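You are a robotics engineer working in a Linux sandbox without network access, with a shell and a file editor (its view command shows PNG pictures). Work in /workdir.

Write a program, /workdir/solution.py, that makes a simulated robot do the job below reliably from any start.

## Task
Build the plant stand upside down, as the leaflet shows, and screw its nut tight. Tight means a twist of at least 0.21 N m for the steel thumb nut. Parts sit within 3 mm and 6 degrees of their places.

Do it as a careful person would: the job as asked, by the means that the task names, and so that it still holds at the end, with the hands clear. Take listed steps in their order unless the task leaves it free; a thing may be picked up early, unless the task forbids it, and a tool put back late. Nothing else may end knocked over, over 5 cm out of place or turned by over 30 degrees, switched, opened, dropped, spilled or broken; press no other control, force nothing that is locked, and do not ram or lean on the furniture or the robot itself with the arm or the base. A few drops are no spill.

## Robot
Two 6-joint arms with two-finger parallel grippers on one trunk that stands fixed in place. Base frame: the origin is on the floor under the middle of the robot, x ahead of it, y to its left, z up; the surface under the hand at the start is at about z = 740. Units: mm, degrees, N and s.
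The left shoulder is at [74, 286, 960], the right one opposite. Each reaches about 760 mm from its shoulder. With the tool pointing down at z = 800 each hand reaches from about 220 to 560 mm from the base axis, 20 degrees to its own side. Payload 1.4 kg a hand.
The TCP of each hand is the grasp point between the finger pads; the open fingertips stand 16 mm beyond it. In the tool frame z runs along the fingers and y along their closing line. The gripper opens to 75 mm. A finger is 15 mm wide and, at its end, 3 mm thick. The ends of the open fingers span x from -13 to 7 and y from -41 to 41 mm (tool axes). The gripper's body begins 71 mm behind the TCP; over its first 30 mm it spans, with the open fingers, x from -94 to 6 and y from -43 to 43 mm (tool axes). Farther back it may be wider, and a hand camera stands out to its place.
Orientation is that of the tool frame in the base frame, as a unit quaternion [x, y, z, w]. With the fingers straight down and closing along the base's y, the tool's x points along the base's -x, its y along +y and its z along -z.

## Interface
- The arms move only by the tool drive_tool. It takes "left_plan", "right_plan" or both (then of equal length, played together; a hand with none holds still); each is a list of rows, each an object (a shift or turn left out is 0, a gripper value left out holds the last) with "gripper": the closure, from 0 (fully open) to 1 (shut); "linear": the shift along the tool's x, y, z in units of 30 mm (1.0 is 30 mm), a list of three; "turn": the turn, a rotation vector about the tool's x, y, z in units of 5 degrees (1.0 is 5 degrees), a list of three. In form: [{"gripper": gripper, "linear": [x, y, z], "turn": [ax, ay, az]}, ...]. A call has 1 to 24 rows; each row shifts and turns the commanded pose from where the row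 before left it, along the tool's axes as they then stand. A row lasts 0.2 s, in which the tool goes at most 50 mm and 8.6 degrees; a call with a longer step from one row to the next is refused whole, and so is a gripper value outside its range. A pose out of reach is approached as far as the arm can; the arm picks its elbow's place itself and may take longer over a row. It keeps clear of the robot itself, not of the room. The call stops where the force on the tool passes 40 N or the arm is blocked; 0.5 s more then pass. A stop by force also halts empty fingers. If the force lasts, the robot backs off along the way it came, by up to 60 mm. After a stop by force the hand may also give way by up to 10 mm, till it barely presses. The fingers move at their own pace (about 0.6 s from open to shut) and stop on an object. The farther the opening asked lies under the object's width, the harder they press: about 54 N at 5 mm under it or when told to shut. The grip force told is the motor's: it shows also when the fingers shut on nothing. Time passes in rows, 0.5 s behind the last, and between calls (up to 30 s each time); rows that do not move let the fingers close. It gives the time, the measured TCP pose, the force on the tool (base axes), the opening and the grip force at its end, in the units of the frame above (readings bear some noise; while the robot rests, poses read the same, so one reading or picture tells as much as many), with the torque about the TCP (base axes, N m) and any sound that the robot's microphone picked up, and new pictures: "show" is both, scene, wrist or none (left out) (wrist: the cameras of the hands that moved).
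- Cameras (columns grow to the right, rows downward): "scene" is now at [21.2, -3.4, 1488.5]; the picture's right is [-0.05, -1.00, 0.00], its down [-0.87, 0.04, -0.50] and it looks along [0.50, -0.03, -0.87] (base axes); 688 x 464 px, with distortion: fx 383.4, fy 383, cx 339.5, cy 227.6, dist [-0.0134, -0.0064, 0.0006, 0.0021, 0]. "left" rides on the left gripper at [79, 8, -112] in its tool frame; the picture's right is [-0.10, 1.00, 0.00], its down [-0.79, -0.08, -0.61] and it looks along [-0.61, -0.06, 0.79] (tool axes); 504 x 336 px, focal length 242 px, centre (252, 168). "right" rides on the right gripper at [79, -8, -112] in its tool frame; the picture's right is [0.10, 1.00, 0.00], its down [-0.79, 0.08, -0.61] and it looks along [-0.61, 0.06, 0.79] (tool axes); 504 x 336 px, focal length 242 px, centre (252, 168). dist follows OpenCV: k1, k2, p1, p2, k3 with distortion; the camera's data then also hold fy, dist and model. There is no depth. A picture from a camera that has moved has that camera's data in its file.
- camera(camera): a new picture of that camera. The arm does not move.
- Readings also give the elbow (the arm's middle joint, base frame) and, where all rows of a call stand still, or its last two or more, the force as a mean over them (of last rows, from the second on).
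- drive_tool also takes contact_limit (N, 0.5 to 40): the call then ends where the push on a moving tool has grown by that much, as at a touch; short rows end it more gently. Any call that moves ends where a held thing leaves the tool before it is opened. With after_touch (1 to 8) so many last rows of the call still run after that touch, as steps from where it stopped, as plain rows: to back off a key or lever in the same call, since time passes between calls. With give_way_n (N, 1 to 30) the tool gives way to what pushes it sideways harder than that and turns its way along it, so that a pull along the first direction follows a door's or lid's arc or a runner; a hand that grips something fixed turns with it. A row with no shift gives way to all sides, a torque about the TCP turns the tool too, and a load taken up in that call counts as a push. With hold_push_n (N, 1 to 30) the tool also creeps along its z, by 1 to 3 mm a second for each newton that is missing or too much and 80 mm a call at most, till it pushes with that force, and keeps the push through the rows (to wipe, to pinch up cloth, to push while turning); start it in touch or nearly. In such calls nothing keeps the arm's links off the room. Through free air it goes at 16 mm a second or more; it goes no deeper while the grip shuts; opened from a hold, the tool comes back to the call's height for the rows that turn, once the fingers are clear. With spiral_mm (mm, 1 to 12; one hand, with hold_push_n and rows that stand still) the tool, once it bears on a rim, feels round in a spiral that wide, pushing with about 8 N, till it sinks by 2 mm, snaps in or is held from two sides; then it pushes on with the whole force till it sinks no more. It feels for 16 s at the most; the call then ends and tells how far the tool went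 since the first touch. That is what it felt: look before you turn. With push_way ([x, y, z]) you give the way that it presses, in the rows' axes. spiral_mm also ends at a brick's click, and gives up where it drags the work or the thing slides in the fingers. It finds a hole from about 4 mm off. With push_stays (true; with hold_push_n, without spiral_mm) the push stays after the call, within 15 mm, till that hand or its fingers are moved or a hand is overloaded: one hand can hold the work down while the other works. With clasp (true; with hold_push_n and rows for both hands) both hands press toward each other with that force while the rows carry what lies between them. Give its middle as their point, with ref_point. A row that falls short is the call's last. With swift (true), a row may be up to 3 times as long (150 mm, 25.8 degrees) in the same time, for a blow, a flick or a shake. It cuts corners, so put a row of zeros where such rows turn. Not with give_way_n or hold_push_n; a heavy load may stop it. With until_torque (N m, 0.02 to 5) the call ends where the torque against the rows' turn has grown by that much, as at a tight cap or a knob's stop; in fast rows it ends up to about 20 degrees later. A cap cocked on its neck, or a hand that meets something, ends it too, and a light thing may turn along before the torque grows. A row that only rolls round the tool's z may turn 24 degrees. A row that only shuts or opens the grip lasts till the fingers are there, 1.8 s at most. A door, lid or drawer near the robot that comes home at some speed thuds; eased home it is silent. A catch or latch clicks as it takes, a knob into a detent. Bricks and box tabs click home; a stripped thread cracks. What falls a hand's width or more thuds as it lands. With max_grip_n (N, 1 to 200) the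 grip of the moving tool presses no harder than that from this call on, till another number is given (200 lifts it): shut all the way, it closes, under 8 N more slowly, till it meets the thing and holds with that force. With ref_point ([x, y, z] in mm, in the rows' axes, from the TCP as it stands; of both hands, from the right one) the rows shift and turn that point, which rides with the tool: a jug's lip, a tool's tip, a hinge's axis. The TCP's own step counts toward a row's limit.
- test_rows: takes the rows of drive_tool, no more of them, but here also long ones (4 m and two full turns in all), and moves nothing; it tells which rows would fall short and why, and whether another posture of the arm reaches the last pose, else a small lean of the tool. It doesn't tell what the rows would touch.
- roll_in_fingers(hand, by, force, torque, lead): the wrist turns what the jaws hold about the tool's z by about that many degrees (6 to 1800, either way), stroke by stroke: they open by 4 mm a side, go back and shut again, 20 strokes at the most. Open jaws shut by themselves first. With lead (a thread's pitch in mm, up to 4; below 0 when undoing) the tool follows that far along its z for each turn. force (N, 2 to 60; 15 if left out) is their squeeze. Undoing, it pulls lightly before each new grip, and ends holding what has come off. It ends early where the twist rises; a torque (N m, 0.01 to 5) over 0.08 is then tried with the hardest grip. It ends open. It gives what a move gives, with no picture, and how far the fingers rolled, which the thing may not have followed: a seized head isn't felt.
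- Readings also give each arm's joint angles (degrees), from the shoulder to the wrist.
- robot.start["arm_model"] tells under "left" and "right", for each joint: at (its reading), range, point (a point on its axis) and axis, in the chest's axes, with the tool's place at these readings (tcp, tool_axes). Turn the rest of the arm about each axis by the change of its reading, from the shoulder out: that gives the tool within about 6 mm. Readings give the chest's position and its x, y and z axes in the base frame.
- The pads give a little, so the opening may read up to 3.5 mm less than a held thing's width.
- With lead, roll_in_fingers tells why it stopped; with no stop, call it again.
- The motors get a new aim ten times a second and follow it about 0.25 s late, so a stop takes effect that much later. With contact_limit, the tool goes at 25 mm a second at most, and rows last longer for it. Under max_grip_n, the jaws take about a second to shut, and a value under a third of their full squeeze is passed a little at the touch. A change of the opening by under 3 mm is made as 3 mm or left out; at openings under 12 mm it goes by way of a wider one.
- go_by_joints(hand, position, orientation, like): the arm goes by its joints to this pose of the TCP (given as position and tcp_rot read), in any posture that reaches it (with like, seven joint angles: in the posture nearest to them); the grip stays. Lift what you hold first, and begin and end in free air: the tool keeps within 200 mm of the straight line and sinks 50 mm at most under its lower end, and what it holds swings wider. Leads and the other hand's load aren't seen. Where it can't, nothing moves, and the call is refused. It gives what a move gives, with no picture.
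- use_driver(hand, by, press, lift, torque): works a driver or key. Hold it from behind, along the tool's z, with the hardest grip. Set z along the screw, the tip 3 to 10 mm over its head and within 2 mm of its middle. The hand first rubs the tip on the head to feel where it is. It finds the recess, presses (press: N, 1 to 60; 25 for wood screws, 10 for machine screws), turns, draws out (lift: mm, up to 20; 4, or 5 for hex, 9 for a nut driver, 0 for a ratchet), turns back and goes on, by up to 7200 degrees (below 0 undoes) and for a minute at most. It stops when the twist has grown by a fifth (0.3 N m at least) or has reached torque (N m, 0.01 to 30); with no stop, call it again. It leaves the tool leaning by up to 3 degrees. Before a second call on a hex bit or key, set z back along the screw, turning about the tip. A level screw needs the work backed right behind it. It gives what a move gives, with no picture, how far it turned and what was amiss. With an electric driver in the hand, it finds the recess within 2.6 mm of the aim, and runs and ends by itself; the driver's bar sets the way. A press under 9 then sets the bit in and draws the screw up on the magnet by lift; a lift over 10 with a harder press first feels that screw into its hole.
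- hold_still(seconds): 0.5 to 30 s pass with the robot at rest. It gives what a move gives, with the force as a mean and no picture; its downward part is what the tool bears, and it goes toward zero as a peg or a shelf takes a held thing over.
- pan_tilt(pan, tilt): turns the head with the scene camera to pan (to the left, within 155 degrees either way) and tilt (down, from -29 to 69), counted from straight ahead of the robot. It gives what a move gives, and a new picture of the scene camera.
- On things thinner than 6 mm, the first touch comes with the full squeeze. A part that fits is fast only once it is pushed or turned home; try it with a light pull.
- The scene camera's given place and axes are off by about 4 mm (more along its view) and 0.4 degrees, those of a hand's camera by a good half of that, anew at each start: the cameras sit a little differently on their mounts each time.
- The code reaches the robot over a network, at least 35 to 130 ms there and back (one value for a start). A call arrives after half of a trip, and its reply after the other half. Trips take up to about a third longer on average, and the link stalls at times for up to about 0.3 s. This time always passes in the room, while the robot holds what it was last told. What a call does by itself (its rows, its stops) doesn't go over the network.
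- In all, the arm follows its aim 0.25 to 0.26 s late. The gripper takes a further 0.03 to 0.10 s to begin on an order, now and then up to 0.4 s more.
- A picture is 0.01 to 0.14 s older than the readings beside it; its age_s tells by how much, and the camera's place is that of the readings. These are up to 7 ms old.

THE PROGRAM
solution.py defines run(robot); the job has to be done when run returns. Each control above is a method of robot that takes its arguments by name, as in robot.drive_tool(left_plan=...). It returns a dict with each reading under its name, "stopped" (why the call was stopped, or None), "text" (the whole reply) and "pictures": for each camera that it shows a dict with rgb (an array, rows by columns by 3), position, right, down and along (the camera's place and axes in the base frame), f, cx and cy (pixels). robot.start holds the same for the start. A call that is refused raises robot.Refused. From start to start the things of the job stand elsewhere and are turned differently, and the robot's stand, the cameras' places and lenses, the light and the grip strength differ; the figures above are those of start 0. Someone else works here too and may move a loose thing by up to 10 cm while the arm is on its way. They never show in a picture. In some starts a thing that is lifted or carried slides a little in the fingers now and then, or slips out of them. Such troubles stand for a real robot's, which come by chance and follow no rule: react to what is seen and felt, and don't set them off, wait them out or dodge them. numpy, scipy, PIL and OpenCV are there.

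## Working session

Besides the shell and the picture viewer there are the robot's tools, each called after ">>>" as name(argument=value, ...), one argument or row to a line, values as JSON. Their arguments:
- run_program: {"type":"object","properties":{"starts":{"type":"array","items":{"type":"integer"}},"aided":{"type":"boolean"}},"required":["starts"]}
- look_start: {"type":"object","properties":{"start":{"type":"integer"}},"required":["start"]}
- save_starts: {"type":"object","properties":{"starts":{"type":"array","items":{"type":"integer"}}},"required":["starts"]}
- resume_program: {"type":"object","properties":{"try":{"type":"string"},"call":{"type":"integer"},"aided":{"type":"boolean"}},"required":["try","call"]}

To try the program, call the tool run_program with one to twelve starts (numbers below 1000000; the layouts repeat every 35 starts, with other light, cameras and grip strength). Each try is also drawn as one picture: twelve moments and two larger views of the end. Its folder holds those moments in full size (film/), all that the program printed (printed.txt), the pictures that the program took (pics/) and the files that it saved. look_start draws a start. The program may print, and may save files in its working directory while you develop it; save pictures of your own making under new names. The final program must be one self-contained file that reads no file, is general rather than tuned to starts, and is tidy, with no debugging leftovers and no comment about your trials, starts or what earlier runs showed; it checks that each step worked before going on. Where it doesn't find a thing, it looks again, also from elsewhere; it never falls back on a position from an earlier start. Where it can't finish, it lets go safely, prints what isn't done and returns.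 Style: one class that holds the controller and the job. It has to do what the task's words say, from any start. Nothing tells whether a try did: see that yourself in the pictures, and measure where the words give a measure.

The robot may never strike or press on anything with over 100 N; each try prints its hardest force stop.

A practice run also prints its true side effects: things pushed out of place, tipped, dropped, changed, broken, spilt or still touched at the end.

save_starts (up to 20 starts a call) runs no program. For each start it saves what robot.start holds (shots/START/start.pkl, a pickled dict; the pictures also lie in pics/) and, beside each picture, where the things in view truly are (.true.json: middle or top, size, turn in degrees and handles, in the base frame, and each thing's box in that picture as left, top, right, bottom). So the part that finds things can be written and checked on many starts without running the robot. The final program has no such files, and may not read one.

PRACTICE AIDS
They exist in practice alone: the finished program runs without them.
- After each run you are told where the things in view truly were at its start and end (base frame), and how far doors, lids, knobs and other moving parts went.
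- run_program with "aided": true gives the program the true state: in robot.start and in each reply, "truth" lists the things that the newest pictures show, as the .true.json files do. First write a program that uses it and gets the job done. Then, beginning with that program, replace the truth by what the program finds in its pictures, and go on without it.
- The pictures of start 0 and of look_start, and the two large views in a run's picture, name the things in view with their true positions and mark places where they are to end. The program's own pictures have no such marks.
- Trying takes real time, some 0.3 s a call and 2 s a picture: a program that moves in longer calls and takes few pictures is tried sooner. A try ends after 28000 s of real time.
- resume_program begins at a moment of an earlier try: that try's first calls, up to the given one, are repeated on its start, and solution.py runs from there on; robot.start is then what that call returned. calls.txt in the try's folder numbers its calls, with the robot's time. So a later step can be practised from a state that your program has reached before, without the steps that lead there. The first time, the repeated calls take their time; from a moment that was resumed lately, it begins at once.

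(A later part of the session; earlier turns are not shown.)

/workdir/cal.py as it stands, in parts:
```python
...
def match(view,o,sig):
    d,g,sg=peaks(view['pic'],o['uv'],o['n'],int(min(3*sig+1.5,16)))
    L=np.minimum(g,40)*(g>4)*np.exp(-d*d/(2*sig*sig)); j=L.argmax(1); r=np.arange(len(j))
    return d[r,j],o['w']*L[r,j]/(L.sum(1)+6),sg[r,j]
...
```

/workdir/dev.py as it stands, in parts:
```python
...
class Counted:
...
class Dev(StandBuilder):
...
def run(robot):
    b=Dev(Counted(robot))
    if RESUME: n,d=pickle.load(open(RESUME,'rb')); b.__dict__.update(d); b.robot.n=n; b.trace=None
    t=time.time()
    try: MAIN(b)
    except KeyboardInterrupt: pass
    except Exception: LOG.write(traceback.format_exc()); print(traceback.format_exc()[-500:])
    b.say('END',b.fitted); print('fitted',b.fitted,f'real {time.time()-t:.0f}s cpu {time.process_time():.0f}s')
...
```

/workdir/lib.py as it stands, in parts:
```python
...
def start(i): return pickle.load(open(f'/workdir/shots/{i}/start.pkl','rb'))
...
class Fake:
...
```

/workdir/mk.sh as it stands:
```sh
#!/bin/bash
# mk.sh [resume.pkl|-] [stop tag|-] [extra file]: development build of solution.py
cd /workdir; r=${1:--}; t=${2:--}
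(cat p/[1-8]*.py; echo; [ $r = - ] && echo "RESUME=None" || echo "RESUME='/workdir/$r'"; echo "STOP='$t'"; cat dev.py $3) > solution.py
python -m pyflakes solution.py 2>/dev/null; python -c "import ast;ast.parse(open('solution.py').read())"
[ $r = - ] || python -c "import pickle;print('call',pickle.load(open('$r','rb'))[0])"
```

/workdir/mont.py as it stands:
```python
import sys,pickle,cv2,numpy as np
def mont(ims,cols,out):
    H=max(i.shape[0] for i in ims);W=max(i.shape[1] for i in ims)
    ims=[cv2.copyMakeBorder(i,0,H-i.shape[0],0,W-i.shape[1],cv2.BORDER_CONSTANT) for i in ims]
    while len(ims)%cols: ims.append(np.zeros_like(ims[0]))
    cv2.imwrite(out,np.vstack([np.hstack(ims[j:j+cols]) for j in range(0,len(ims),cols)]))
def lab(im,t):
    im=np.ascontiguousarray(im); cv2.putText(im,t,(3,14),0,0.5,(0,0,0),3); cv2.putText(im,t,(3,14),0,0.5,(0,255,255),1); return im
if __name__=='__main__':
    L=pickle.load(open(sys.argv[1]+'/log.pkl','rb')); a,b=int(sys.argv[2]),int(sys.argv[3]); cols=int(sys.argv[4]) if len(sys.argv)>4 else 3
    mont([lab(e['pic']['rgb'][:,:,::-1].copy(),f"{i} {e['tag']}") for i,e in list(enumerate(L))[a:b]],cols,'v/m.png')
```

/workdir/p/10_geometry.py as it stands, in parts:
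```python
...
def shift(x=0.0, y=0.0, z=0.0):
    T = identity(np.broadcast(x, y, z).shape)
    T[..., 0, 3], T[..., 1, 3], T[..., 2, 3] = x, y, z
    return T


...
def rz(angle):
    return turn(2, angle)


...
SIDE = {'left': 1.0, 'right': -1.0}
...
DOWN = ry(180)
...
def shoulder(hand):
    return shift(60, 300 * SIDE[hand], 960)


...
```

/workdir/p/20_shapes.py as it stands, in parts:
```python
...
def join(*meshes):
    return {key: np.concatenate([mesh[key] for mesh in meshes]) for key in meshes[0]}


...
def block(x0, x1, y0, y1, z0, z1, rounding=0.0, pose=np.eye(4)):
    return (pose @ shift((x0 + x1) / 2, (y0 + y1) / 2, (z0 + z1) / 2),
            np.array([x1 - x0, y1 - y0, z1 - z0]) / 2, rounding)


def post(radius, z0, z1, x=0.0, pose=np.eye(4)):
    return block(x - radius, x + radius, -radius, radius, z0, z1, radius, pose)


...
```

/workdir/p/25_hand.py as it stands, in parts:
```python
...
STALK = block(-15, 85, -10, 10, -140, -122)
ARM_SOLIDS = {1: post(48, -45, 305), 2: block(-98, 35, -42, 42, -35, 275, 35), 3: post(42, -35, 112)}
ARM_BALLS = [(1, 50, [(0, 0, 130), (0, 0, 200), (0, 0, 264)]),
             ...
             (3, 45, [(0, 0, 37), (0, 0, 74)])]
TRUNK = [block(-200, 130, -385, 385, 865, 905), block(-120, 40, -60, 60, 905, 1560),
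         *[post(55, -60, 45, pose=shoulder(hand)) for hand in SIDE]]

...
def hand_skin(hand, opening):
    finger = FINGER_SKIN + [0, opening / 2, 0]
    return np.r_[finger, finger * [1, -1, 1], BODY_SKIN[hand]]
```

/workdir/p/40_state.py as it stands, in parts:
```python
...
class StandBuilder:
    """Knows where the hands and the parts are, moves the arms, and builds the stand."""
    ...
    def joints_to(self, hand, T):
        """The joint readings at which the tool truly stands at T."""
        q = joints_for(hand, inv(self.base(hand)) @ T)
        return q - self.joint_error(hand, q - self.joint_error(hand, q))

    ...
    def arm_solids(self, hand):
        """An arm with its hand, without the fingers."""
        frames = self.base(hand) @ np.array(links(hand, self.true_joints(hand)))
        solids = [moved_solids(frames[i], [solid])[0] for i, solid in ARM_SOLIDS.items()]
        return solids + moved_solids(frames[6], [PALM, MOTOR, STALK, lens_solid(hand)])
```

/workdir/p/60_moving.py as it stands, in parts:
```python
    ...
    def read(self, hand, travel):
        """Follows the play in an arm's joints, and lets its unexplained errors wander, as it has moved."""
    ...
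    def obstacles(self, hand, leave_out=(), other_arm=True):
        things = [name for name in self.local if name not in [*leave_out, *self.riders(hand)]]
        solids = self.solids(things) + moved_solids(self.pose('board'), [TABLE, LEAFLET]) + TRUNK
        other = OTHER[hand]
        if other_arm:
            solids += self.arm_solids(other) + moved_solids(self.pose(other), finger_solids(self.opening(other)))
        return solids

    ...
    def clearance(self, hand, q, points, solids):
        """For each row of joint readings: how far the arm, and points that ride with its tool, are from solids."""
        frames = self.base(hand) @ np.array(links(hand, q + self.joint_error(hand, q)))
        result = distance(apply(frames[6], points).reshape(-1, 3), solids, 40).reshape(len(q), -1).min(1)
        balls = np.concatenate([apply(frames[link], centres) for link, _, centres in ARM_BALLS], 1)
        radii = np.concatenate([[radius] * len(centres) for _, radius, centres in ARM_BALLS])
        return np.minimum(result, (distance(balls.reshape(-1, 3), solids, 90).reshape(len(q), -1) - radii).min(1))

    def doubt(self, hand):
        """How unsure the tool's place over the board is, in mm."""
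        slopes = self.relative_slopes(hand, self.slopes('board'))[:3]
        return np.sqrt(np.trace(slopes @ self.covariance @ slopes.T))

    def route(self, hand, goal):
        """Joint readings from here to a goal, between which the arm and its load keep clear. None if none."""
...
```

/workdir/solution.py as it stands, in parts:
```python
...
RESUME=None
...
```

```bash
cd /workdir; cat p/80_job.py p/90_run.py; cat lib.py; cat ov.py
```

```text
    # ------------------------------------------------------------ finding the parts

    def loose(self):
        return [name for name in PARTS if name not in self.fitted and self.parent.get(name, 'board') == 'board']

    def survey(self):
        """Looks over the table with the scene camera, and searches for the parts that are not where expected."""
        for hand in SIDE:
            self.park(hand)
        picture = self.look('scene')
        for name in self.loose():
            if name not in self.local or name in self.missed:
                self.find(picture, name)

    def begin(self):
        """Finds the board and the parts, and learns how far the arms' readings are off."""
        picture = self.note('scene', self.reply['pictures']['scene'])
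        for pan in (0, -45, 45, None):
            if self.find_board(picture):
                break
            if pan is None:
                raise RuntimeError('the board is not found')
            picture = self.note('scene', self.robot.pan_tilt(pan=pan, tilt=58)['pictures']['scene'])
        self.find(picture, 'top')
        for hand in SIDE:
            self.park(hand)
        x, y, _ = apply(self.pose('board'), (0, 70, 0))
        reply = self.robot.pan_tilt(pan=float(np.degrees(np.arctan2(y, x))), tilt=60)
        self.covariance[self.slot['scene', 'mount'], self.slot['scene', 'mount']] += spread(1, 0.15)
        picture = self.take_in(self.note('scene', reply['pictures']['scene']), ['top'])
        for name in self.loose():
            self.find(picture, name)
        for hand in SIDE:
            self.calibrate(hand)

    def calibrate(self, hand):
        """Looks at the board from three sides, so that the filter learns an arm's errors."""
        targets = apply(self.pose('board'), [(20, 170 * SIDE[hand], 20)])
        ahead = (targets[0] - shoulder(hand)[:3, 3]) * [1, 1, 0]
        for aside, height, reach in ((0, 60, 400), (-60, 45, 350), (60, 45, 350)):
            wanted = apply(rz(aside), unit(ahead)) * np.cos(np.radians(height)) - UP * np.sin(np.radians(height))
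            T = self.viewpoint(hand, targets, [reach, reach + 50], [height - 10, height, height + 10],
                               lambda sights: 6 * np.linalg.norm(sights - wanted, axis=1))
            if T is not None and self.travel(hand, T):
                self.look(hand)
        if self.doubt(hand) > 10:
            raise RuntimeError(f'the {hand} camera does not make out the board')
        self.park(hand)

    def nearest_hand(self, point):
        hands = [hand for hand in SIDE if not self.held(hand)]
        return min(hands, key=lambda hand: np.linalg.norm(point - shoulder(hand)[:3, 3]))

    def search_near(self, name, point, reach):
        """Searches for a part with a hand's camera that looks at a point from this far."""
        hand = self.nearest_hand(point)
        if not self.held(OTHER[hand]):
            self.park(OTHER[hand])
        if self.opening(hand) < 60:
            self.grip(hand, FULL_OPENING)
        T = self.viewpoint(hand, point[None], [reach, reach + 40, reach + 90], [40, 50, 60, 70],
                           lambda sights: 2 * sights[:, 2] + self.rng.uniform(0, 0.3, len(sights)))
        if T is None or not self.travel(hand, T):
            return False
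        return self.find(self.look(hand, self.riders(name)), name)

    def locate(self, name):
        """Makes sure from close by how a loose part lies. If it is not there, searches the whole table."""
        for x, y in [(None, None)] * 3 + [(0, 380), (-60, 130), (60, -100), (0, -400), (-120, 500), (130, 500)]:
            if name in self.local and name not in self.missed:
                middle = apply(self.pose(name), MIDDLE[kind_of(name)])
                if self.search_near(name, middle, 270 if name == 'top' else 210):
                    return
                self.missed.add(name)
            if x is None:
                self.survey()
            else:
                self.search_near(name, apply(self.pose('board'), (x, y, 0)), 360)
        raise RuntimeError(f'the {name} is not found')

    # ------------------------------------------------------------ taking and letting go

    def take(self, name, hand, grasp, width):
        """Grips a part. False if it is not where it was, or the fingers do not close on it."""
        kind = kind_of(name)
        self.park(OTHER[hand])
        self.closure[hand] = 1 - opening_for(kind, width) / FULL_OPENING
        if abs(self.opening(hand) - opening_for(kind, width)) > 4:
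            self.grip(hand, opening_for(kind, width))
        if not self.travel(hand, backed_off(self.pose(name) @ grasp, 45)):
            return False
        if self.parent[name] == 'board':
            self.loosen(name, (2.5, 2.5, 0), (0, 0, 2.5))
        self.look(hand)
        if name in self.missed or not self.line(hand, backed_off(self.pose(name) @ grasp, 14)):
            return False
        self.look(hand)
        reached = self.line(hand, self.pose(name) @ grasp, mm=5)
        if reached:
            self.settle(hand, self.pose(name) @ grasp, 0.9)
        if not reached or abs(self.grip(hand, 0) - width + 1) > 3:
            self.let_go(hand, width)
            self.missed.add(name)
            return False
        tool = self.pose(hand)
        self.attach(name, hand)
        self.loosen(name, (0.6, 2, 0.6), (1.5, 0.7, 1.5), tool)
        self.constrain(hand, name, grasp, (20, 0.3, 20), (3 if kind in ROUND else 0.5, 20, 3 if kind in ROUND else 0.5))
        self.width[hand] = self.opening(hand)
        return True

    def holding(self, hand):
        """Whether the fingers are still on what they took. If not, that part counts as lost."""
        name = self.held(hand)
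        if name and (abs(self.opening(hand) - self.width[hand]) > 2.5 or 'left the tool' in str(self.reply['stopped'])):
            self.attach(name, 'board')
            self.missed.add(name)
        return bool(self.held(hand))

    def let_go(self, hand, width):
        self.grip(hand, min(width + 14, FULL_OPENING))
        self.line(hand, backed_off(self.goal(hand), 45))

    def measure_held(self, hand, *cameras):
        """Measures a held part anew, since it may have slid in the fingers."""
        name = self.held(hand)
        self.loosen(name, (1.0, 0.15, 1.0), (0.3, 1.5, 0.3), self.pose(hand))
        for camera in cameras:
            picture = self.look(camera)
            if name in self.missed:
                self.loosen(name, (5, 0.3, 5), (1, 10, 1), self.pose(hand))
                self.measure(picture, name)

    def move_stand(self, target):
        """Carries the stand by its rod, low over the board."""
        way = self.stand_way(target)
        choice = None if way is None else self.choose('top', way[None, ::max(len(way) // 4, 1)])
        if not choice or not self.take('top', *choice[1:4]):
            return
        hand = choice[1]
        grasp = inv(self.local['top'])
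        self.line(hand, way[0] @ grasp, mm=4, free=False)
        self.line(hand, way[0] @ grasp)
        if self.holding(hand) and self.follow(hand, np.r_[way, way[-1:]] @ grasp):
            self.line(hand, shift(z=-1) @ target @ grasp, mm=3, free=False)
        if self.holding(hand):
            self.attach('top', 'board')
            self.put('top', 'board', level(self.local['top']), spread((3, 3, 0.3), (0.25, 0.25, 3)))
        self.let_go(hand, 20)
        self.look(hand)

    # ------------------------------------------------------------ fitting

    def height(self, name, seat):
        """How far a part is above its seat."""
        return (inv(self.pose(SEATS[kind_of(name)][0]) @ seat) @ self.pose(name))[2, 3]

    def tool_over(self, name, seat, height, aside=(0, 0)):
        """The tool pose at which a held part is at a height over its seat."""
        return self.pose(SEATS[kind_of(name)][0]) @ seat @ shift(*aside, height) @ inv(self.local[name])

    def watch(self, name, seat, height):
        """Brings the free hand's camera to where it sees, from the side, how a held part meets the stand."""
        hand = self.parent[name]
        spot = self.pose(SEATS[kind_of(name)][0]) @ seat @ shift(z=height)
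        targets = apply(spot, WATCHED[kind_of(name)])
        own = unit((targets.mean(0) - self.eye(hand)[:3, 3]) * [1, 1, 0])
        if self.opening(OTHER[hand]) < 70:
            self.grip(OTHER[hand], FULL_OPENING)
        T = self.viewpoint(OTHER[hand], targets, [200, 230, 270, 320], [10, 20, 30, 40, 50],
                           lambda sights: 3 * (sights @ own) ** 2 + 2 * np.abs(sights[:, 2] + 0.4))
        return [OTHER[hand]] if T is not None and self.travel(OTHER[hand], T) else []

    def enter(self, name, seat, gate, watchers):
        """Leads a held part past the height at which it has to meet a hole or pin. False if it stays on the rim."""
        hand = self.parent[name]
        point = apply(self.local[name], (0, 0, 0))
        for attempt in range(4):
            self.line(hand, self.tool_over(name, seat, gate + 4))
            self.measure_held(hand, hand, *watchers)
            self.settle(hand, self.tool_over(name, seat, gate + 2), 0.5, point, 6)
            self.line(hand, self.tool_over(name, seat, gate - 5), mm=1.5, free=False)
            for lap in range(5):
                if not self.holding(hand):
                    return False
                if self.height(name, seat) < gate - 2.5:
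                    return True
                if lap < 4:
                    angle = np.linspace(0, 2 * np.pi, 10)
                    radius = 0.5 * (lap + 1) + 0.2 * attempt
                    self.follow(hand, [self.tool_over(name, seat, gate - 5, (radius * np.cos(a), radius * np.sin(a)))
                                       for a in angle], free=False)
            self.loosen('top', (1, 1, 0), (0, 0, 0.7))
        return False

    def fit_part(self, name, hand):
        """Leads a held part to its seat and lets it go there."""
        kind = kind_of(name)
        parent, _, depth = SEATS[kind]
        choice = self.choose(name, self.ways_in(name), [hand])
        if not choice:
            raise RuntimeError(f'the {name} cannot be brought to its place')
        seat = self.free_seats(name)[choice[4]]
        if not self.travel(hand, self.tool_over(name, seat, depth + 16)):
            return
        self.loosen('top', (1, 1, 0), (0, 0, 1))
        self.measure_held(hand, hand)
        for gate in GATES[kind]:
            if gate < depth - 1:
                self.line(hand, self.tool_over(name, seat, gate + 4), mm=6, free=kind == 'cleat')
            watchers = self.watch(name, seat, gate)
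            self.mark(f'{name}_gate{gate:.0f}')
            if not self.enter(name, seat, gate, watchers):
                raise RuntimeError(f'the {name} does not go in')
        self.line(hand, self.tool_over(name, seat, -2), mm=4, free=False)
        self.attach(name, parent)
        self.fitted.append(name)
        self.let_go(hand, self.width[hand])
        self.put(name, parent, seat, spread((0.4, 0.4, 2), (0.5, 0.7, 1.5)))
        self.loosen('top', (1.5, 1.5, 0), (0, 0, 1))
        for camera in [hand, *watchers]:
            self.look(camera)

    def add(self, name):
        """Fetches a part and fits it."""
        for _ in range(6):
            hand = self.parent.get(name)
            if hand not in SIDE:
                if hand != 'rack':
                    self.locate(name)
                choice = self.choose(name, self.ways_in(name))
                if not choice or choice[0] > EASY[kind_of(name)]:
                    target = self.choose_stand_move(name, choice[0] - 0.3 if choice else 12)
                    if target is not None:
                        self.locate('top')
                        self.move_stand(target)
                        choice = self.choose(name, self.ways_in(name))
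                if not choice or not self.take(name, *choice[1:4]):
                    continue
                hand = choice[1]
                self.line(hand, shift(z=50) @ self.goal(hand), mm=8)
                if not self.holding(hand):
                    continue
                self.measure_held(hand, hand)
                self.mark(f'{name}_held')
            self.fit_part(name, hand)
            if name in self.fitted:
                self.mark(f'{name}_done')
                return
        raise RuntimeError(f'the {name} is not fitted')

    def mark(self, tag):
        pass

    def build(self):
        if 'board' not in self.local:
            self.begin()
            self.mark('begun')
        for name in PARTS[1:-1]:
            if name not in self.fitted:
                self.add(name)


def run(robot):
    StandBuilder(robot).build()
import os,glob,pickle,sys,time,json
exec(''.join(open(f).read() for f in sorted(glob.glob('/workdir/p/[1-8]*.py'))))
from mont import mont,lab
np.set_printoptions(precision=2,suppress=True,linewidth=170)
def draw(pic,outs,box_=None,k=2,gamma=.8):
    x0,y0,x1,y1=box_ or (0,0,*pic['rgb'].shape[1::-1])
    im=pic['rgb'][y0:y1,x0:x1,::-1].astype(np.float32)/255
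    im=(np.clip(cv2.resize(im,None,fx=k,fy=k,interpolation=cv2.INTER_CUBIC),0,1)**gamma*255).astype(np.uint8).copy()
    for uv in outs:
        for u,v in uv: cv2.circle(im,(int((u-x0+.5)*k*16-8),int((v-y0+.5)*k*16-8)),10 if k<3 else 16,(255,0,255),-1,cv2.LINE_AA,4)
    return im
def start(i): return pickle.load(open(f'/workdir/shots/{i}/start.pkl','rb'))
def overlay(b,pic,box_=None,k=2,gamma=.8,text=''):
    v=inv(b.eye(pic['camera'])); im=draw(pic,[outline(pic,MESH[kind_of(n)],v@b.pose(n),b.screen(pic,[n]),3 if k>1.5 else 5)['pixels'] for n in b.local],box_,k,gamma)
    return lab(im,text)
class Fake:
    def __init__(s,st): s.start=st
def ideal(i):
    """A builder that knows layout i from the truth."""
    from g2 import true_world
    W=true_world(i); b=StandBuilder(Fake(start(i%35))); z=spread(.1,.1); b.covariance*=1e-4
    b.put('board',None,W['board'],z)
    for n,l in HOLDERS.items(): b.put(n,'board',l,z)
    for l in LEGS: b.put(l,'rack',IN_RACK[l],z)
    for n in('top','cleat','pillar','plate','nut'):
        if n not in W: W[n]=W['board']@shift(0,350,0)
        T=W[n]
        if n=='pillar' and W.get('pillar_tilt',0)>45: T=T@shift(z=63.5)@rz(90)@ry(W['pillar_tilt'])@shift(z=-63.5); T=shift(z=(752 if apply(T,[0,0,63.5])[2]>768 else 740)-apply(T,SKIN[n])[:,2].min())@T
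        b.put(n,'board',inv(W['board'])@T,z)
    return b
def describe(b,n,c):
    if c is None: return f'{n}:NONE'
    G=c[2]; return f"{n}:{c[0]:.1f}{c[1][0]},lean{180-tilt(G):.0f}"+(f',x{G[0,3]:.0f}' if n=='cleat' else '')
import sys,cv2
from mont import mont,lab
# ov.py run cols scale n[:x0,y0,x1,y1] ...  (crop in original pixels)
import glob
d=glob.glob(f'runs/{sys.argv[1]}*')[0]; ims=[]
for a in sys.argv[4:]:
    n,_,c=a.partition(':'); im=cv2.imread(f'{d}/ov/{int(n):03d}.jpg')
    if c: x0,y0,x1,y1=[2*int(v) for v in c.split(',')]; im=im[y0:y1,x0:x1]
    k=float(sys.argv[3])/2; ims.append(lab(cv2.resize(im,None,fx=k,fy=k,interpolation=cv2.INTER_AREA if k<1 else cv2.INTER_CUBIC),n))
mont(ims,int(sys.argv[2]),'v/m.png')
```

```bash
cd /workdir; export OMP_NUM_THREADS=1 OPENBLAS_NUM_THREADS=1; cat >> lib.py <<'EOF'
def load(run,n,st=None):
    """builder and picture at call n of a run"""
    d=glob.glob(f'/workdir/runs/{run}*')[0]; b=StandBuilder(Fake(start(0)))
    if isinstance(n,str): b.__dict__.update(pickle.load(open(f'{d}/st/{n}.pkl','rb'))[1]); return b
    s,p=pickle.load(open(f'{d}/pk/{n:03d}.pkl','rb')); b.__dict__.update(s); return b,p
EOF
cat > t3.py <<'EOF'
from lib import *
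b,p=load('011',1)
for hand in SIDE:
    q=b.wanted[hand]; print(hand,q,b.doubt(hand))
    sol=b.obstacles(hand); pts=hand_skin(hand,75)
    print(len(sol),len(pts),b.clearance(hand,q[None],pts,sol))
    for s in sol:
        c=b.clearance(hand,q[None],pts,[s])[0]
        if c<40: print('  ',s[0][:3,3],s[1],c)
    t=time.time(); 
    bearing=47*SIDE[hand]
    T = shoulder(hand) @ rz(bearing) @ shift(270, 0, 50) @ DOWN
    g=b.joints_to(hand,T); print(g, b.clearance(hand,g[None],pts,sol)); print(b.route(hand,g),time.time()-t)
EOF
python t3.py
```

```text
left [-33.8    4.55 100.81  74.11  90.19 -33.46] 25.68812545091833
61 1051 [34]
   [ 60.  300.  952.5] [55.  55.  52.5] 34
[-47.     9.49  87.46  83.05  90.    -0.  ] [33]
None 0.025198698043823242
right [28.71 11.6  92.56 75.48 89.81 28.48] 25.945432087993638
61 1049 [32]
   [  60.  -300.   952.5] [55.  55.  52.5] 32
[-47.     9.49  87.46  83.05  90.    -0.  ] [33]
None 0.024483203887939453
```

```bash
cd /workdir; export OMP_NUM_THREADS=1 OPENBLAS_NUM_THREADS=1; python - <<'EOF'
import re
f='p/25_hand.py'; s=open(f).read()
s=s.replace("ARM_SOLIDS = {1: post(48, -45, 305), 2: block(-98, 35, -42, 42, -35, 275, 35), 3: post(42, -35, 112)}","ARM_SOLIDS = [post(55, -60, 45), post(48, -45, 305), block(-98, 35, -42, 42, -35, 275, 35), post(42, -35, 112)]")
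s=s.replace("""TRUNK = [block(-200, 130, -385, 385, 865, 905), block(-120, 40, -60, 60, 905, 1560),
         *[post(55, -60, 45, pose=shoulder(hand)) for hand in SIDE]]""","TRUNK = [block(-200, 130, -385, 385, 865, 905), block(-120, 40, -60, 60, 905, 1560)]")
open(f,'w').write(s)
f='p/40_state.py'; s=open(f).read()
s=s.replace("for i, solid in ARM_SOLIDS.items()]","for i, solid in enumerate(ARM_SOLIDS)]")
open(f,'w').write(s)
EOF
python t3.py; ./mk.sh - cleat_done
```

```text
left [-33.8    4.55 100.81  74.11  90.19 -33.46] 25.68812545091833
60 1051 [40]
[-47.     9.49  87.46  83.05  90.    -0.  ] [40]
[[-33.8    4.55 100.81  74.11  90.19 -33.46]
 [-47.     9.49  87.46  83.05  90.    -0.  ]] 0.026385784149169922
right [28.71 11.6  92.56 75.48 89.81 28.48] 25.945432087993638
60 1049 [40]
[-47.     9.49  87.46  83.05  90.    -0.  ] [40]
[[ 28.71  11.6   92.56  75.48  89.81  28.48]
 [-47.     9.49  87.46  83.05  90.    -0.  ]] 0.029595136642456055
```

>>> run_program(
  starts=[43],
)

```text
start 43: the program ran to its end; ended at 92 s after 54 calls; force stops 0; side effects: none; picture: runs/012_start43/film.png
truly, at the start (base frame, mm): round stand top middle [475.0, -20.0, 839.0], turned -90.0 degrees; maple cleat middle [331.0, 53.0, 761.0], turned -68.0 degrees; turned pillar middle [444.0, 390.0, 769.0], turned 45.0 degrees; curved walnut leg middle [459.0, -190.0, 810.0], turned 0.0 degrees; curved walnut leg middle [459.0, -246.0, 810.0], turned 0.0 degrees; curved walnut leg middle [459.0, -302.0, 810.0], turned 0.0 degrees; curved walnut leg middle [459.0, -358.0, 810.0], turned 0.0 degrees; brass leg plate middle [541.0, 133.0, 758.0], turned 80.0 degrees; steel thumb nut middle [553.0, 357.0, 760.0], turned 43.0 degrees; leg holder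 middle [434.0, -274.0, 768.0], turned -90.0 degrees; plant stand board middle [435.0, -20.0, 746.0], turned -90.0 degrees; pillar holder middle [515.0, 270.0, 763.0], turned -90.0 degrees; plant stand leaflet middle [721.0, -101.0, 873.0], turned -93.0 degrees
truly, at the end (base frame, mm): round stand top middle [475.0, -20.0, 839.0], turned -90.0 degrees; maple cleat middle [475.0, -20.0, 777.0], turned -90.0 degrees; turned pillar middle [444.0, 390.0, 769.0], turned 45.0 degrees; curved walnut leg middle [459.0, -190.0, 810.0], turned 0.0 degrees; curved walnut leg middle [459.0, -246.0, 810.0], turned 0.0 degrees; curved walnut leg middle [459.0, -302.0, 810.0], turned 0.0 degrees; curved walnut leg middle [459.0, -358.0, 810.0], turned 0.0 degrees; brass leg plate middle [541.0, 133.0, 758.0], turned 80.0 degrees; steel thumb nut middle [553.0, 357.0, 760.0], turned 43.0 degrees; plant stand board middle [435.0, -20.0, 746.0], turned -90.0 degrees; pillar holder middle [515.0, 270.0, 763.0], turned -90.0 degrees; plant stand leaflet middle [721.0, -101.0, 873.0], turned -93.0 degrees; leg holder middle [434.0, -274.0, 768.0], turned -90.0 degrees
fitted ['cleat'] real 77s cpu 10s
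```

```bash
cd /workdir; cut -c1-230 runs/012_start43/log.txt
```

```text
[0 0s] find top True [481.5 -12.5 752.5] yaw 90 tilt 0 board:0.80/138/2 top:0.75/205/0
[3 7s] look scene  board:0.79/154/0 rack:0.81/247/0 socket:0.83/115/0 leg1:0.67/57/1 leg2:0.68/56/0 leg3:0.64/55/1 leg4:0.63/51/0 
[3 7s] find top True [482.  -12.3 752.6] yaw 89 tilt 0 top:0.75/205/0
[3 7s] find cleat True [336.2  60.2 752.6] yaw 112 tilt 0 cleat:0.84/99/0
[3 7s] find pillar True [493.2 351.1 764.7] yaw -125 tilt 95 pillar:0.75/111/0
[3 7s] find plate True [548.1 141.  752.5] yaw -0 tilt 0 plate:0.88/49/0
[3 7s] find nut True [570.9 372.9 752.4] yaw 0 tilt 0 nut:0.70/19/0
[5 12s] look left doubt 1.5 board:0.89/56/0 rack:0.90/27/1 socket:0.89/186/1 top:0.67/216/6 pillar:0.79/198/15 leg1:0.75/51/2 plate:0.90/79/0 nut:0.57/27/2 
[7 16s] look left doubt 0.9 board:0.90/60/1 rack:0.80/57/0 socket:0.91/134/2 top:0.73/270/3 cleat:0.95/129/1 leg1:0.68/71/1 leg2:0.67/45/1 leg3:0.63/42/0 leg4:0.76/35/1 plate:0.89/85/4 
[9 20s] look left doubt 0.9 board:0.88/71/1 socket:0.88/164/2 top:0.78/247/5 pillar:0.75/171/3 plate:0.86/81/0 nut:0.41/13/0 MISSED nut
[12 26s] look right doubt 1.2 board:0.80/70/1 rack:0.81/341/1 top:0.65/131/4 leg1:0.74/114/1 leg2:0.69/115/3 leg3:0.70/113/1 leg4:0.58/88/1 MISSED nut
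[14 30s] look right doubt 0.7 board:0.82/52/1 rack:0.78/351/3 top:0.76/200/5 leg1:0.66/141/3 leg2:0.65/130/2 leg3:0.62/112/2 leg4:0.63/86/2 MISSED nut
[16 35s] look right doubt 0.7 board:0.81/60/1 rack:0.73/178/1 socket:0.76/75/0 top:0.65/222/10 cleat:0.83/70/1 pillar:0.66/61/0 leg1:0.79/140/1 leg2:0.74/154/4 leg3:0.68/143/1 leg4:0.44/23/4 plate:0.70/45/0 MISSED nut
[17 39s] MARK begun
[19 43s] look left doubt 0.5 board:0.83/35/2 rack:0.85/144/2 socket:0.88/92/3 top:0.65/204/4 leg1:0.74/49/1 leg2:0.73/89/2 leg3:0.74/79/3 MISSED nut
[19 43s] find cleat True [334.8  57.2 753. ] yaw 112 tilt 1 cleat:0.97/309/3
[19 43s] take cleat left lean 45 [37.1 -0.  19.3]
[22 50s] look left doubt 0.5 board:0.77/59/2 rack:0.85/138/4 top:0.75/264/4 cleat:0.88/184/6 leg1:0.65/85/0 leg2:0.52/54/0 leg3:0.55/50/1 leg4:0.77/43/3 plate:0.92/15/0 MISSED nut
[24 51s] look left doubt 0.5 board:0.81/60/2 rack:0.88/122/5 top:0.75/222/2 cleat:0.83/194/6 leg1:0.63/85/0 leg2:0.53/51/0 leg3:0.60/48/0 leg4:0.77/36/2 MISSED nut
[30 57s]  took True gap 43.3 [-0.9 -0.   0.9 -0.  -0.5  0. ]
[32 59s] look left doubt 0.5 board:0.81/66/1 rack:0.82/20/0 top:0.77/290/4 cleat:0.94/177/2 leg1:0.51/52/0 leg2:0.48/54/0 leg3:0.56/50/1 leg4:0.80/44/2 MISSED nut
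[32 59s] MARK cleat_held
[34 64s] look left doubt 0.7 board:0.85/43/1 rack:0.87/121/2 top:0.84/90/4 cleat:0.89/177/4 leg1:0.69/67/2 leg2:0.69/27/0 leg3:0.60/17/0 MISSED nut
[38 78s] MARK cleat_gate13
[39 78s]    at [ 1.2 -0.5  4.6 -0.1 -0.   0.1] want [-0. -0.  4.] F [-0.  0. -2.]
[40 78s] look left doubt 0.5 board:0.90/49/3 top:0.54/518/21 cleat:0.94/173/0 leg1:0.79/59/1 leg2:0.73/22/2 leg3:0.62/18/2 leg4:0.96/13/0 MISSED nut
[41 78s] look right doubt 0.5 board:0.84/22/4 socket:0.84/142/1 top:0.69/297/7 cleat:0.85/187/2 leg1:0.71/36/1 plate:0.84/73/1 nut:0.58/18/2 
[42 80s]    at [ 0.2 -0.9  3.4 -0.1  0.3  0.2] want [-0.  0.  2.] F [0. 0. 2.]
[43 80s]    at [-1.   0.6  2.4 -0.1 -0.1  0.1] want [-0.  0.  2.] F [-4.  1. -2.]
[44 81s]    at [-0.6  1.4  1.9  0.  -0.2 -0.1] want [-0.  0.  2.] F [-0.  1. -0.]
[45 82s]    at [-0.7  1.6  0.6  0.1 -0.2 -0.1] want [-0.  0.  2.] F [-3.  1. -1.]
[46 83s]    at [-0.7  1.3  1.1  0.2 -0.2  0.1] want [-0.  0.  2.] F [-2. -0. -1.]
[47 84s]    at [-1.5  0.2  1.9 -0.1 -0.1 -0.4] want [-0.  0.  2.] F [-1.  0. -1.]
[48 85s]    at [-1.4  0.6 -1.2 -0.1  0.  -0.2] want [-0.  0. -5.] F [-1.  0.  1.]
[49 88s]    at [ 0.   0.5 -5.9  0.1 -0.1 -0.2] want [ 0.5  0.  -5. ] F [ 1. -1. -1.]
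[49 88s] enter cleat True
[50 89s]    at [ -0.    0.6 -13.5  -0.1   0.   -0.1] want [ -0.    0.  -15.2] F [-2.  1.  2.]
[53 92s] look left doubt 0.6 board:0.95/52/1 rack:0.82/77/1 top:0.65/436/2 cleat:0.89/180/4 leg1:0.79/84/1 leg2:0.63/20/0 leg3:0.65/17/1 leg4:0.92/15/0 
[54 92s] look right doubt 0.5 board:0.91/19/0 socket:0.83/143/1 top:0.64/249/1 cleat:0.88/219/7 leg1:0.70/37/0 plate:0.82/74/0 nut:0.56/18/0 
[54 92s] MARK cleat_done
[54 92s] END ['cleat']
```

View /workdir/runs/012_start43/film.png

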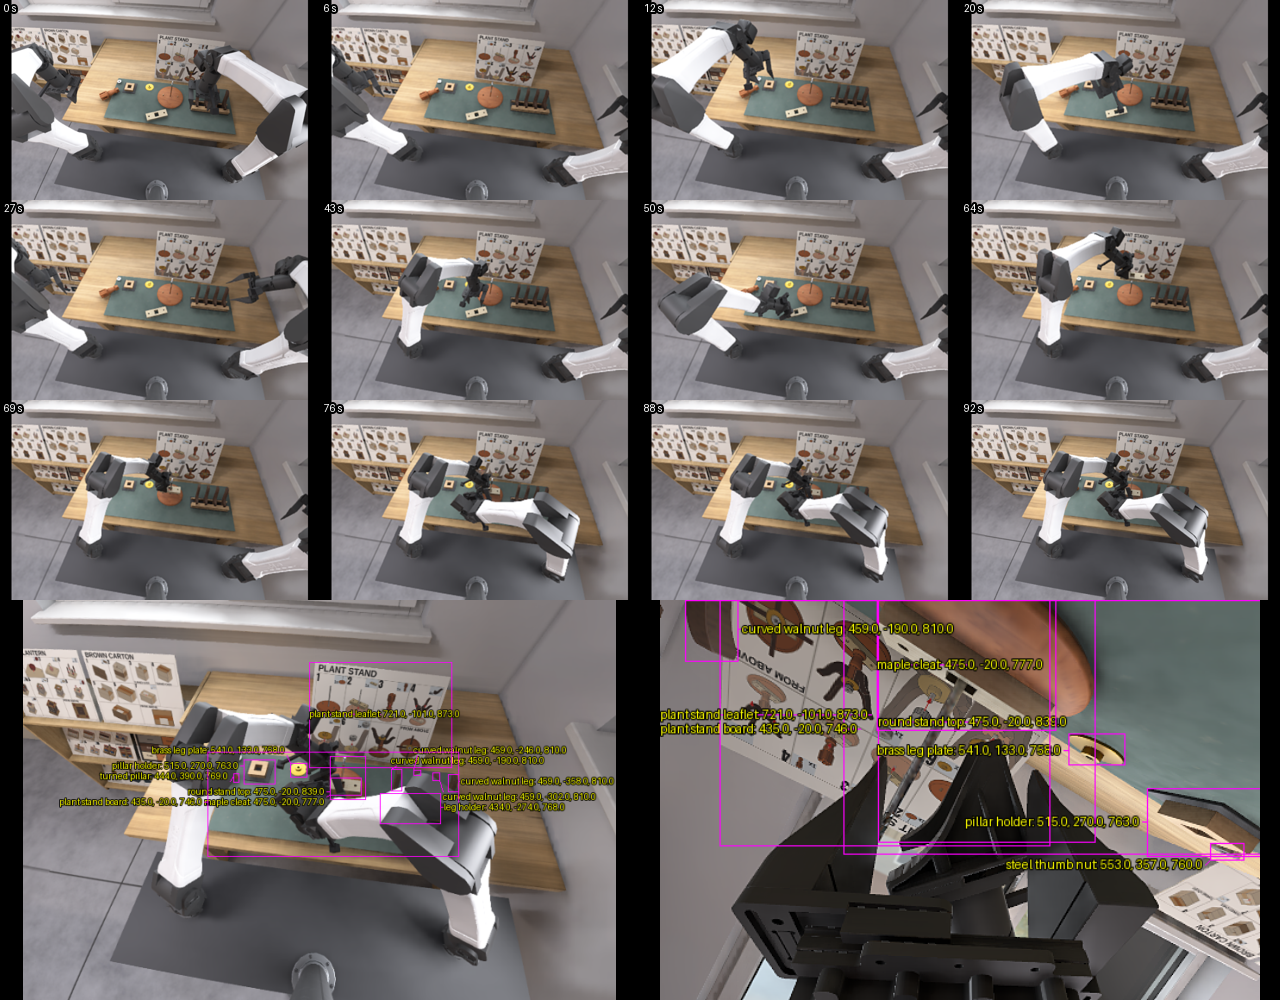

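```bash
cd /workdir; cat > lg.sh <<'EOF'
#!/bin/bash
# lg.sh RUN [pattern]: short log
f=$(ls -d /workdir/runs/$1*|head -1)/log.txt
python3 - "$f" "${2:-}" <<'P'
import sys,re
for l in open(sys.argv[1]):
    l=l.rstrip()
    if ' look ' in l:
        h,_,rest=l.partition(' look '); keep=[w for w in rest.split() if not re.match(r'(board|rack|socket):',w)]
        l=h+' look '+' '.join(keep)
        if sys.argv[2]=='q' and 'MISSED' not in l: continue
    if sys.argv[2]=='q' and '    at ' in l: continue
    print(l[:200])
P
EOF
chmod +x lg.sh; ./mk.sh runs/012_start43/st/cleat_done.pkl -
```

```text
call 54
```

>>> resume_program(
  try="012_start43",
  call=54,
)

```text
start 43: the program crashed; ended at 92 s after 0 calls; force stops 0; side effects: none; picture: runs/013_start43/film.png
truly, at the start (base frame, mm): round stand top middle [475.0, -20.0, 839.0], turned -90.0 degrees; maple cleat middle [331.0, 53.0, 761.0], turned -68.0 degrees; turned pillar middle [444.0, 390.0, 769.0], turned 45.0 degrees; curved walnut leg middle [459.0, -190.0, 810.0], turned 0.0 degrees; curved walnut leg middle [459.0, -246.0, 810.0], turned 0.0 degrees; curved walnut leg middle [459.0, -302.0, 810.0], turned 0.0 degrees; curved walnut leg middle [459.0, -358.0, 810.0], turned 0.0 degrees; brass leg plate middle [541.0, 133.0, 758.0], turned 80.0 degrees; steel thumb nut middle [553.0, 357.0, 760.0], turned 43.0 degrees; leg holder middle [434.0, -274.0, 768.0], turned -90.0 degrees; plant stand board middle [435.0, -20.0, 746.0], turned -90.0 degrees; pillar holder middle [515.0, 270.0, 763.0], turned -90.0 degrees; plant stand leaflet middle [721.0, -101.0, 873.0], turned -93.0 degrees
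truly, at the end (base frame, mm): round stand top middle [475.0, -20.0, 839.0], turned -90.0 degrees; maple cleat middle [475.0, -20.0, 777.0], turned -90.0 degrees; turned pillar middle [444.0, 390.0, 769.0], turned 45.0 degrees; curved walnut leg middle [459.0, -190.0, 810.0], turned 0.0 degrees; curved walnut leg middle [459.0, -246.0, 810.0], turned 0.0 degrees; curved walnut leg middle [459.0, -302.0, 810.0], turned 0.0 degrees; curved walnut leg middle [459.0, -358.0, 810.0], turned 0.0 degrees; brass leg plate middle [541.0, 133.0, 758.0], turned 80.0 degrees; steel thumb nut middle [553.0, 357.0, 760.0], turned 43.0 degrees; plant stand board middle [435.0, -20.0, 746.0], turned -90.0 degrees; pillar holder middle [515.0, 270.0, 763.0], turned -90.0 degrees; plant stand leaflet middle [721.0, -101.0, 873.0], turned -93.0 degrees; leg holder middle [434.0, -274.0, 768.0], turned -90.0 degrees
Traceback (most recent call last):
  File "solution.py", line 1799, in run
    b=Dev(Counted(robot))
  File "solution.py", line 816, in __init__
    self.head = camera_reading(robot.start['pictures']['scene'])
                               ~~~~~~~~~~~~~~~~~~~~~~~^^^^^^^^^
KeyError: 'scene'
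```

```bash
cd /workdir; python - <<'EOF'
s=open('dev.py').read()
s=s.replace("""    b=Dev(Counted(robot))
    if RESUME: n,d=pickle.load(open(RESUME,'rb')); b.__dict__.update(d); b.robot.n=n; b.trace=None
""","""    if RESUME:
        b=Dev(Counted(type('R',(),{'start':pickle.load(open('/workdir/shots/0/start.pkl','rb')),'Refused':0})()))
        n,d=pickle.load(open(RESUME,'rb')); b.__dict__.update(d); b.robot=Counted(robot); b.robot.n=n; b.trace=None
    else: b=Dev(Counted(robot))
""")
open('dev.py','w').write(s)
EOF
./mk.sh runs/012_start43/st/cleat_done.pkl -
```

```text
call 54
```

>>> resume_program(
  try="012_start43",
  call=54,
)

```text
start 43: the program ran to its end; ended at 373 s after 193 calls; force stops 0; side effects: stand leg2 is still touched; picture: runs/014_start43/film.png
truly, at the start (base frame, mm): round stand top middle [475.0, -20.0, 839.0], turned -90.0 degrees; maple cleat middle [331.0, 53.0, 761.0], turned -68.0 degrees; turned pillar middle [444.0, 390.0, 769.0], turned 45.0 degrees; curved walnut leg middle [459.0, -190.0, 810.0], turned 0.0 degrees; curved walnut leg middle [459.0, -246.0, 810.0], turned 0.0 degrees; curved walnut leg middle [459.0, -302.0, 810.0], turned 0.0 degrees; curved walnut leg middle [459.0, -358.0, 810.0], turned 0.0 degrees; brass leg plate middle [541.0, 133.0, 758.0], turned 80.0 degrees; steel thumb nut middle [553.0, 357.0, 760.0], turned 43.0 degrees; leg holder middle [434.0, -274.0, 768.0], turned -90.0 degrees; plant stand board middle [435.0, -20.0, 746.0], turned -90.0 degrees; pillar holder middle [515.0, 270.0, 763.0], turned -90.0 degrees; plant stand leaflet middle [721.0, -101.0, 873.0], turned -93.0 degrees
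truly, at the end (base frame, mm): round stand top middle [472.0, -18.0, 839.0], turned -89.0 degrees; maple cleat middle [472.0, -18.0, 777.0], turned -89.0 degrees; turned pillar middle [473.0, -18.0, 834.0], turned -179.0 degrees; curved walnut leg middle [538.0, -17.0, 906.0], turned 1.0 degrees; curved walnut leg middle [474.0, 46.0, 949.0], turned 89.0 degrees; curved walnut leg middle [459.0, -302.0, 810.0], turned 0.0 degrees; curved walnut leg middle [459.0, -358.0, 810.0], turned 0.0 degrees; brass leg plate middle [541.0, 133.0, 758.0], turned 80.0 degrees; steel thumb nut middle [553.0, 357.0, 760.0], turned 43.0 degrees; plant stand board middle [435.0, -20.0, 746.0], turned -90.0 degrees; plant stand leaflet middle [721.0, -101.0, 873.0], turned -93.0 degrees; pillar holder middle [515.0, 270.0, 763.0], turned -90.0 degrees; leg holder middle [434.0, -274.0, 768.0], turned -90.0 degrees
nt call last):
  File "solution.py", line 1804, in run
    try: MAIN(b)
         ~~~~^^^
  File "solution.py", line 1808, in MAIN
    def MAIN(b): b.build()
                 ~~~~~~~^^
  File "solution.py", line 1736, in build
    self.add(name)
    ~~~~~~~~^^^^^^
  File "solution.py", line 1721, in add
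    self.fit_part(name, hand)
    ~~~~~~~~~~~~~^^^^^^^^^^^^
  File "solution.py", line 1689, in fit_part
    raise RuntimeError(f'the {name} does not go in')
RuntimeError: the leg2 does not go in

fitted ['cleat', 'pillar', 'leg1'] real 481s cpu 10s
```

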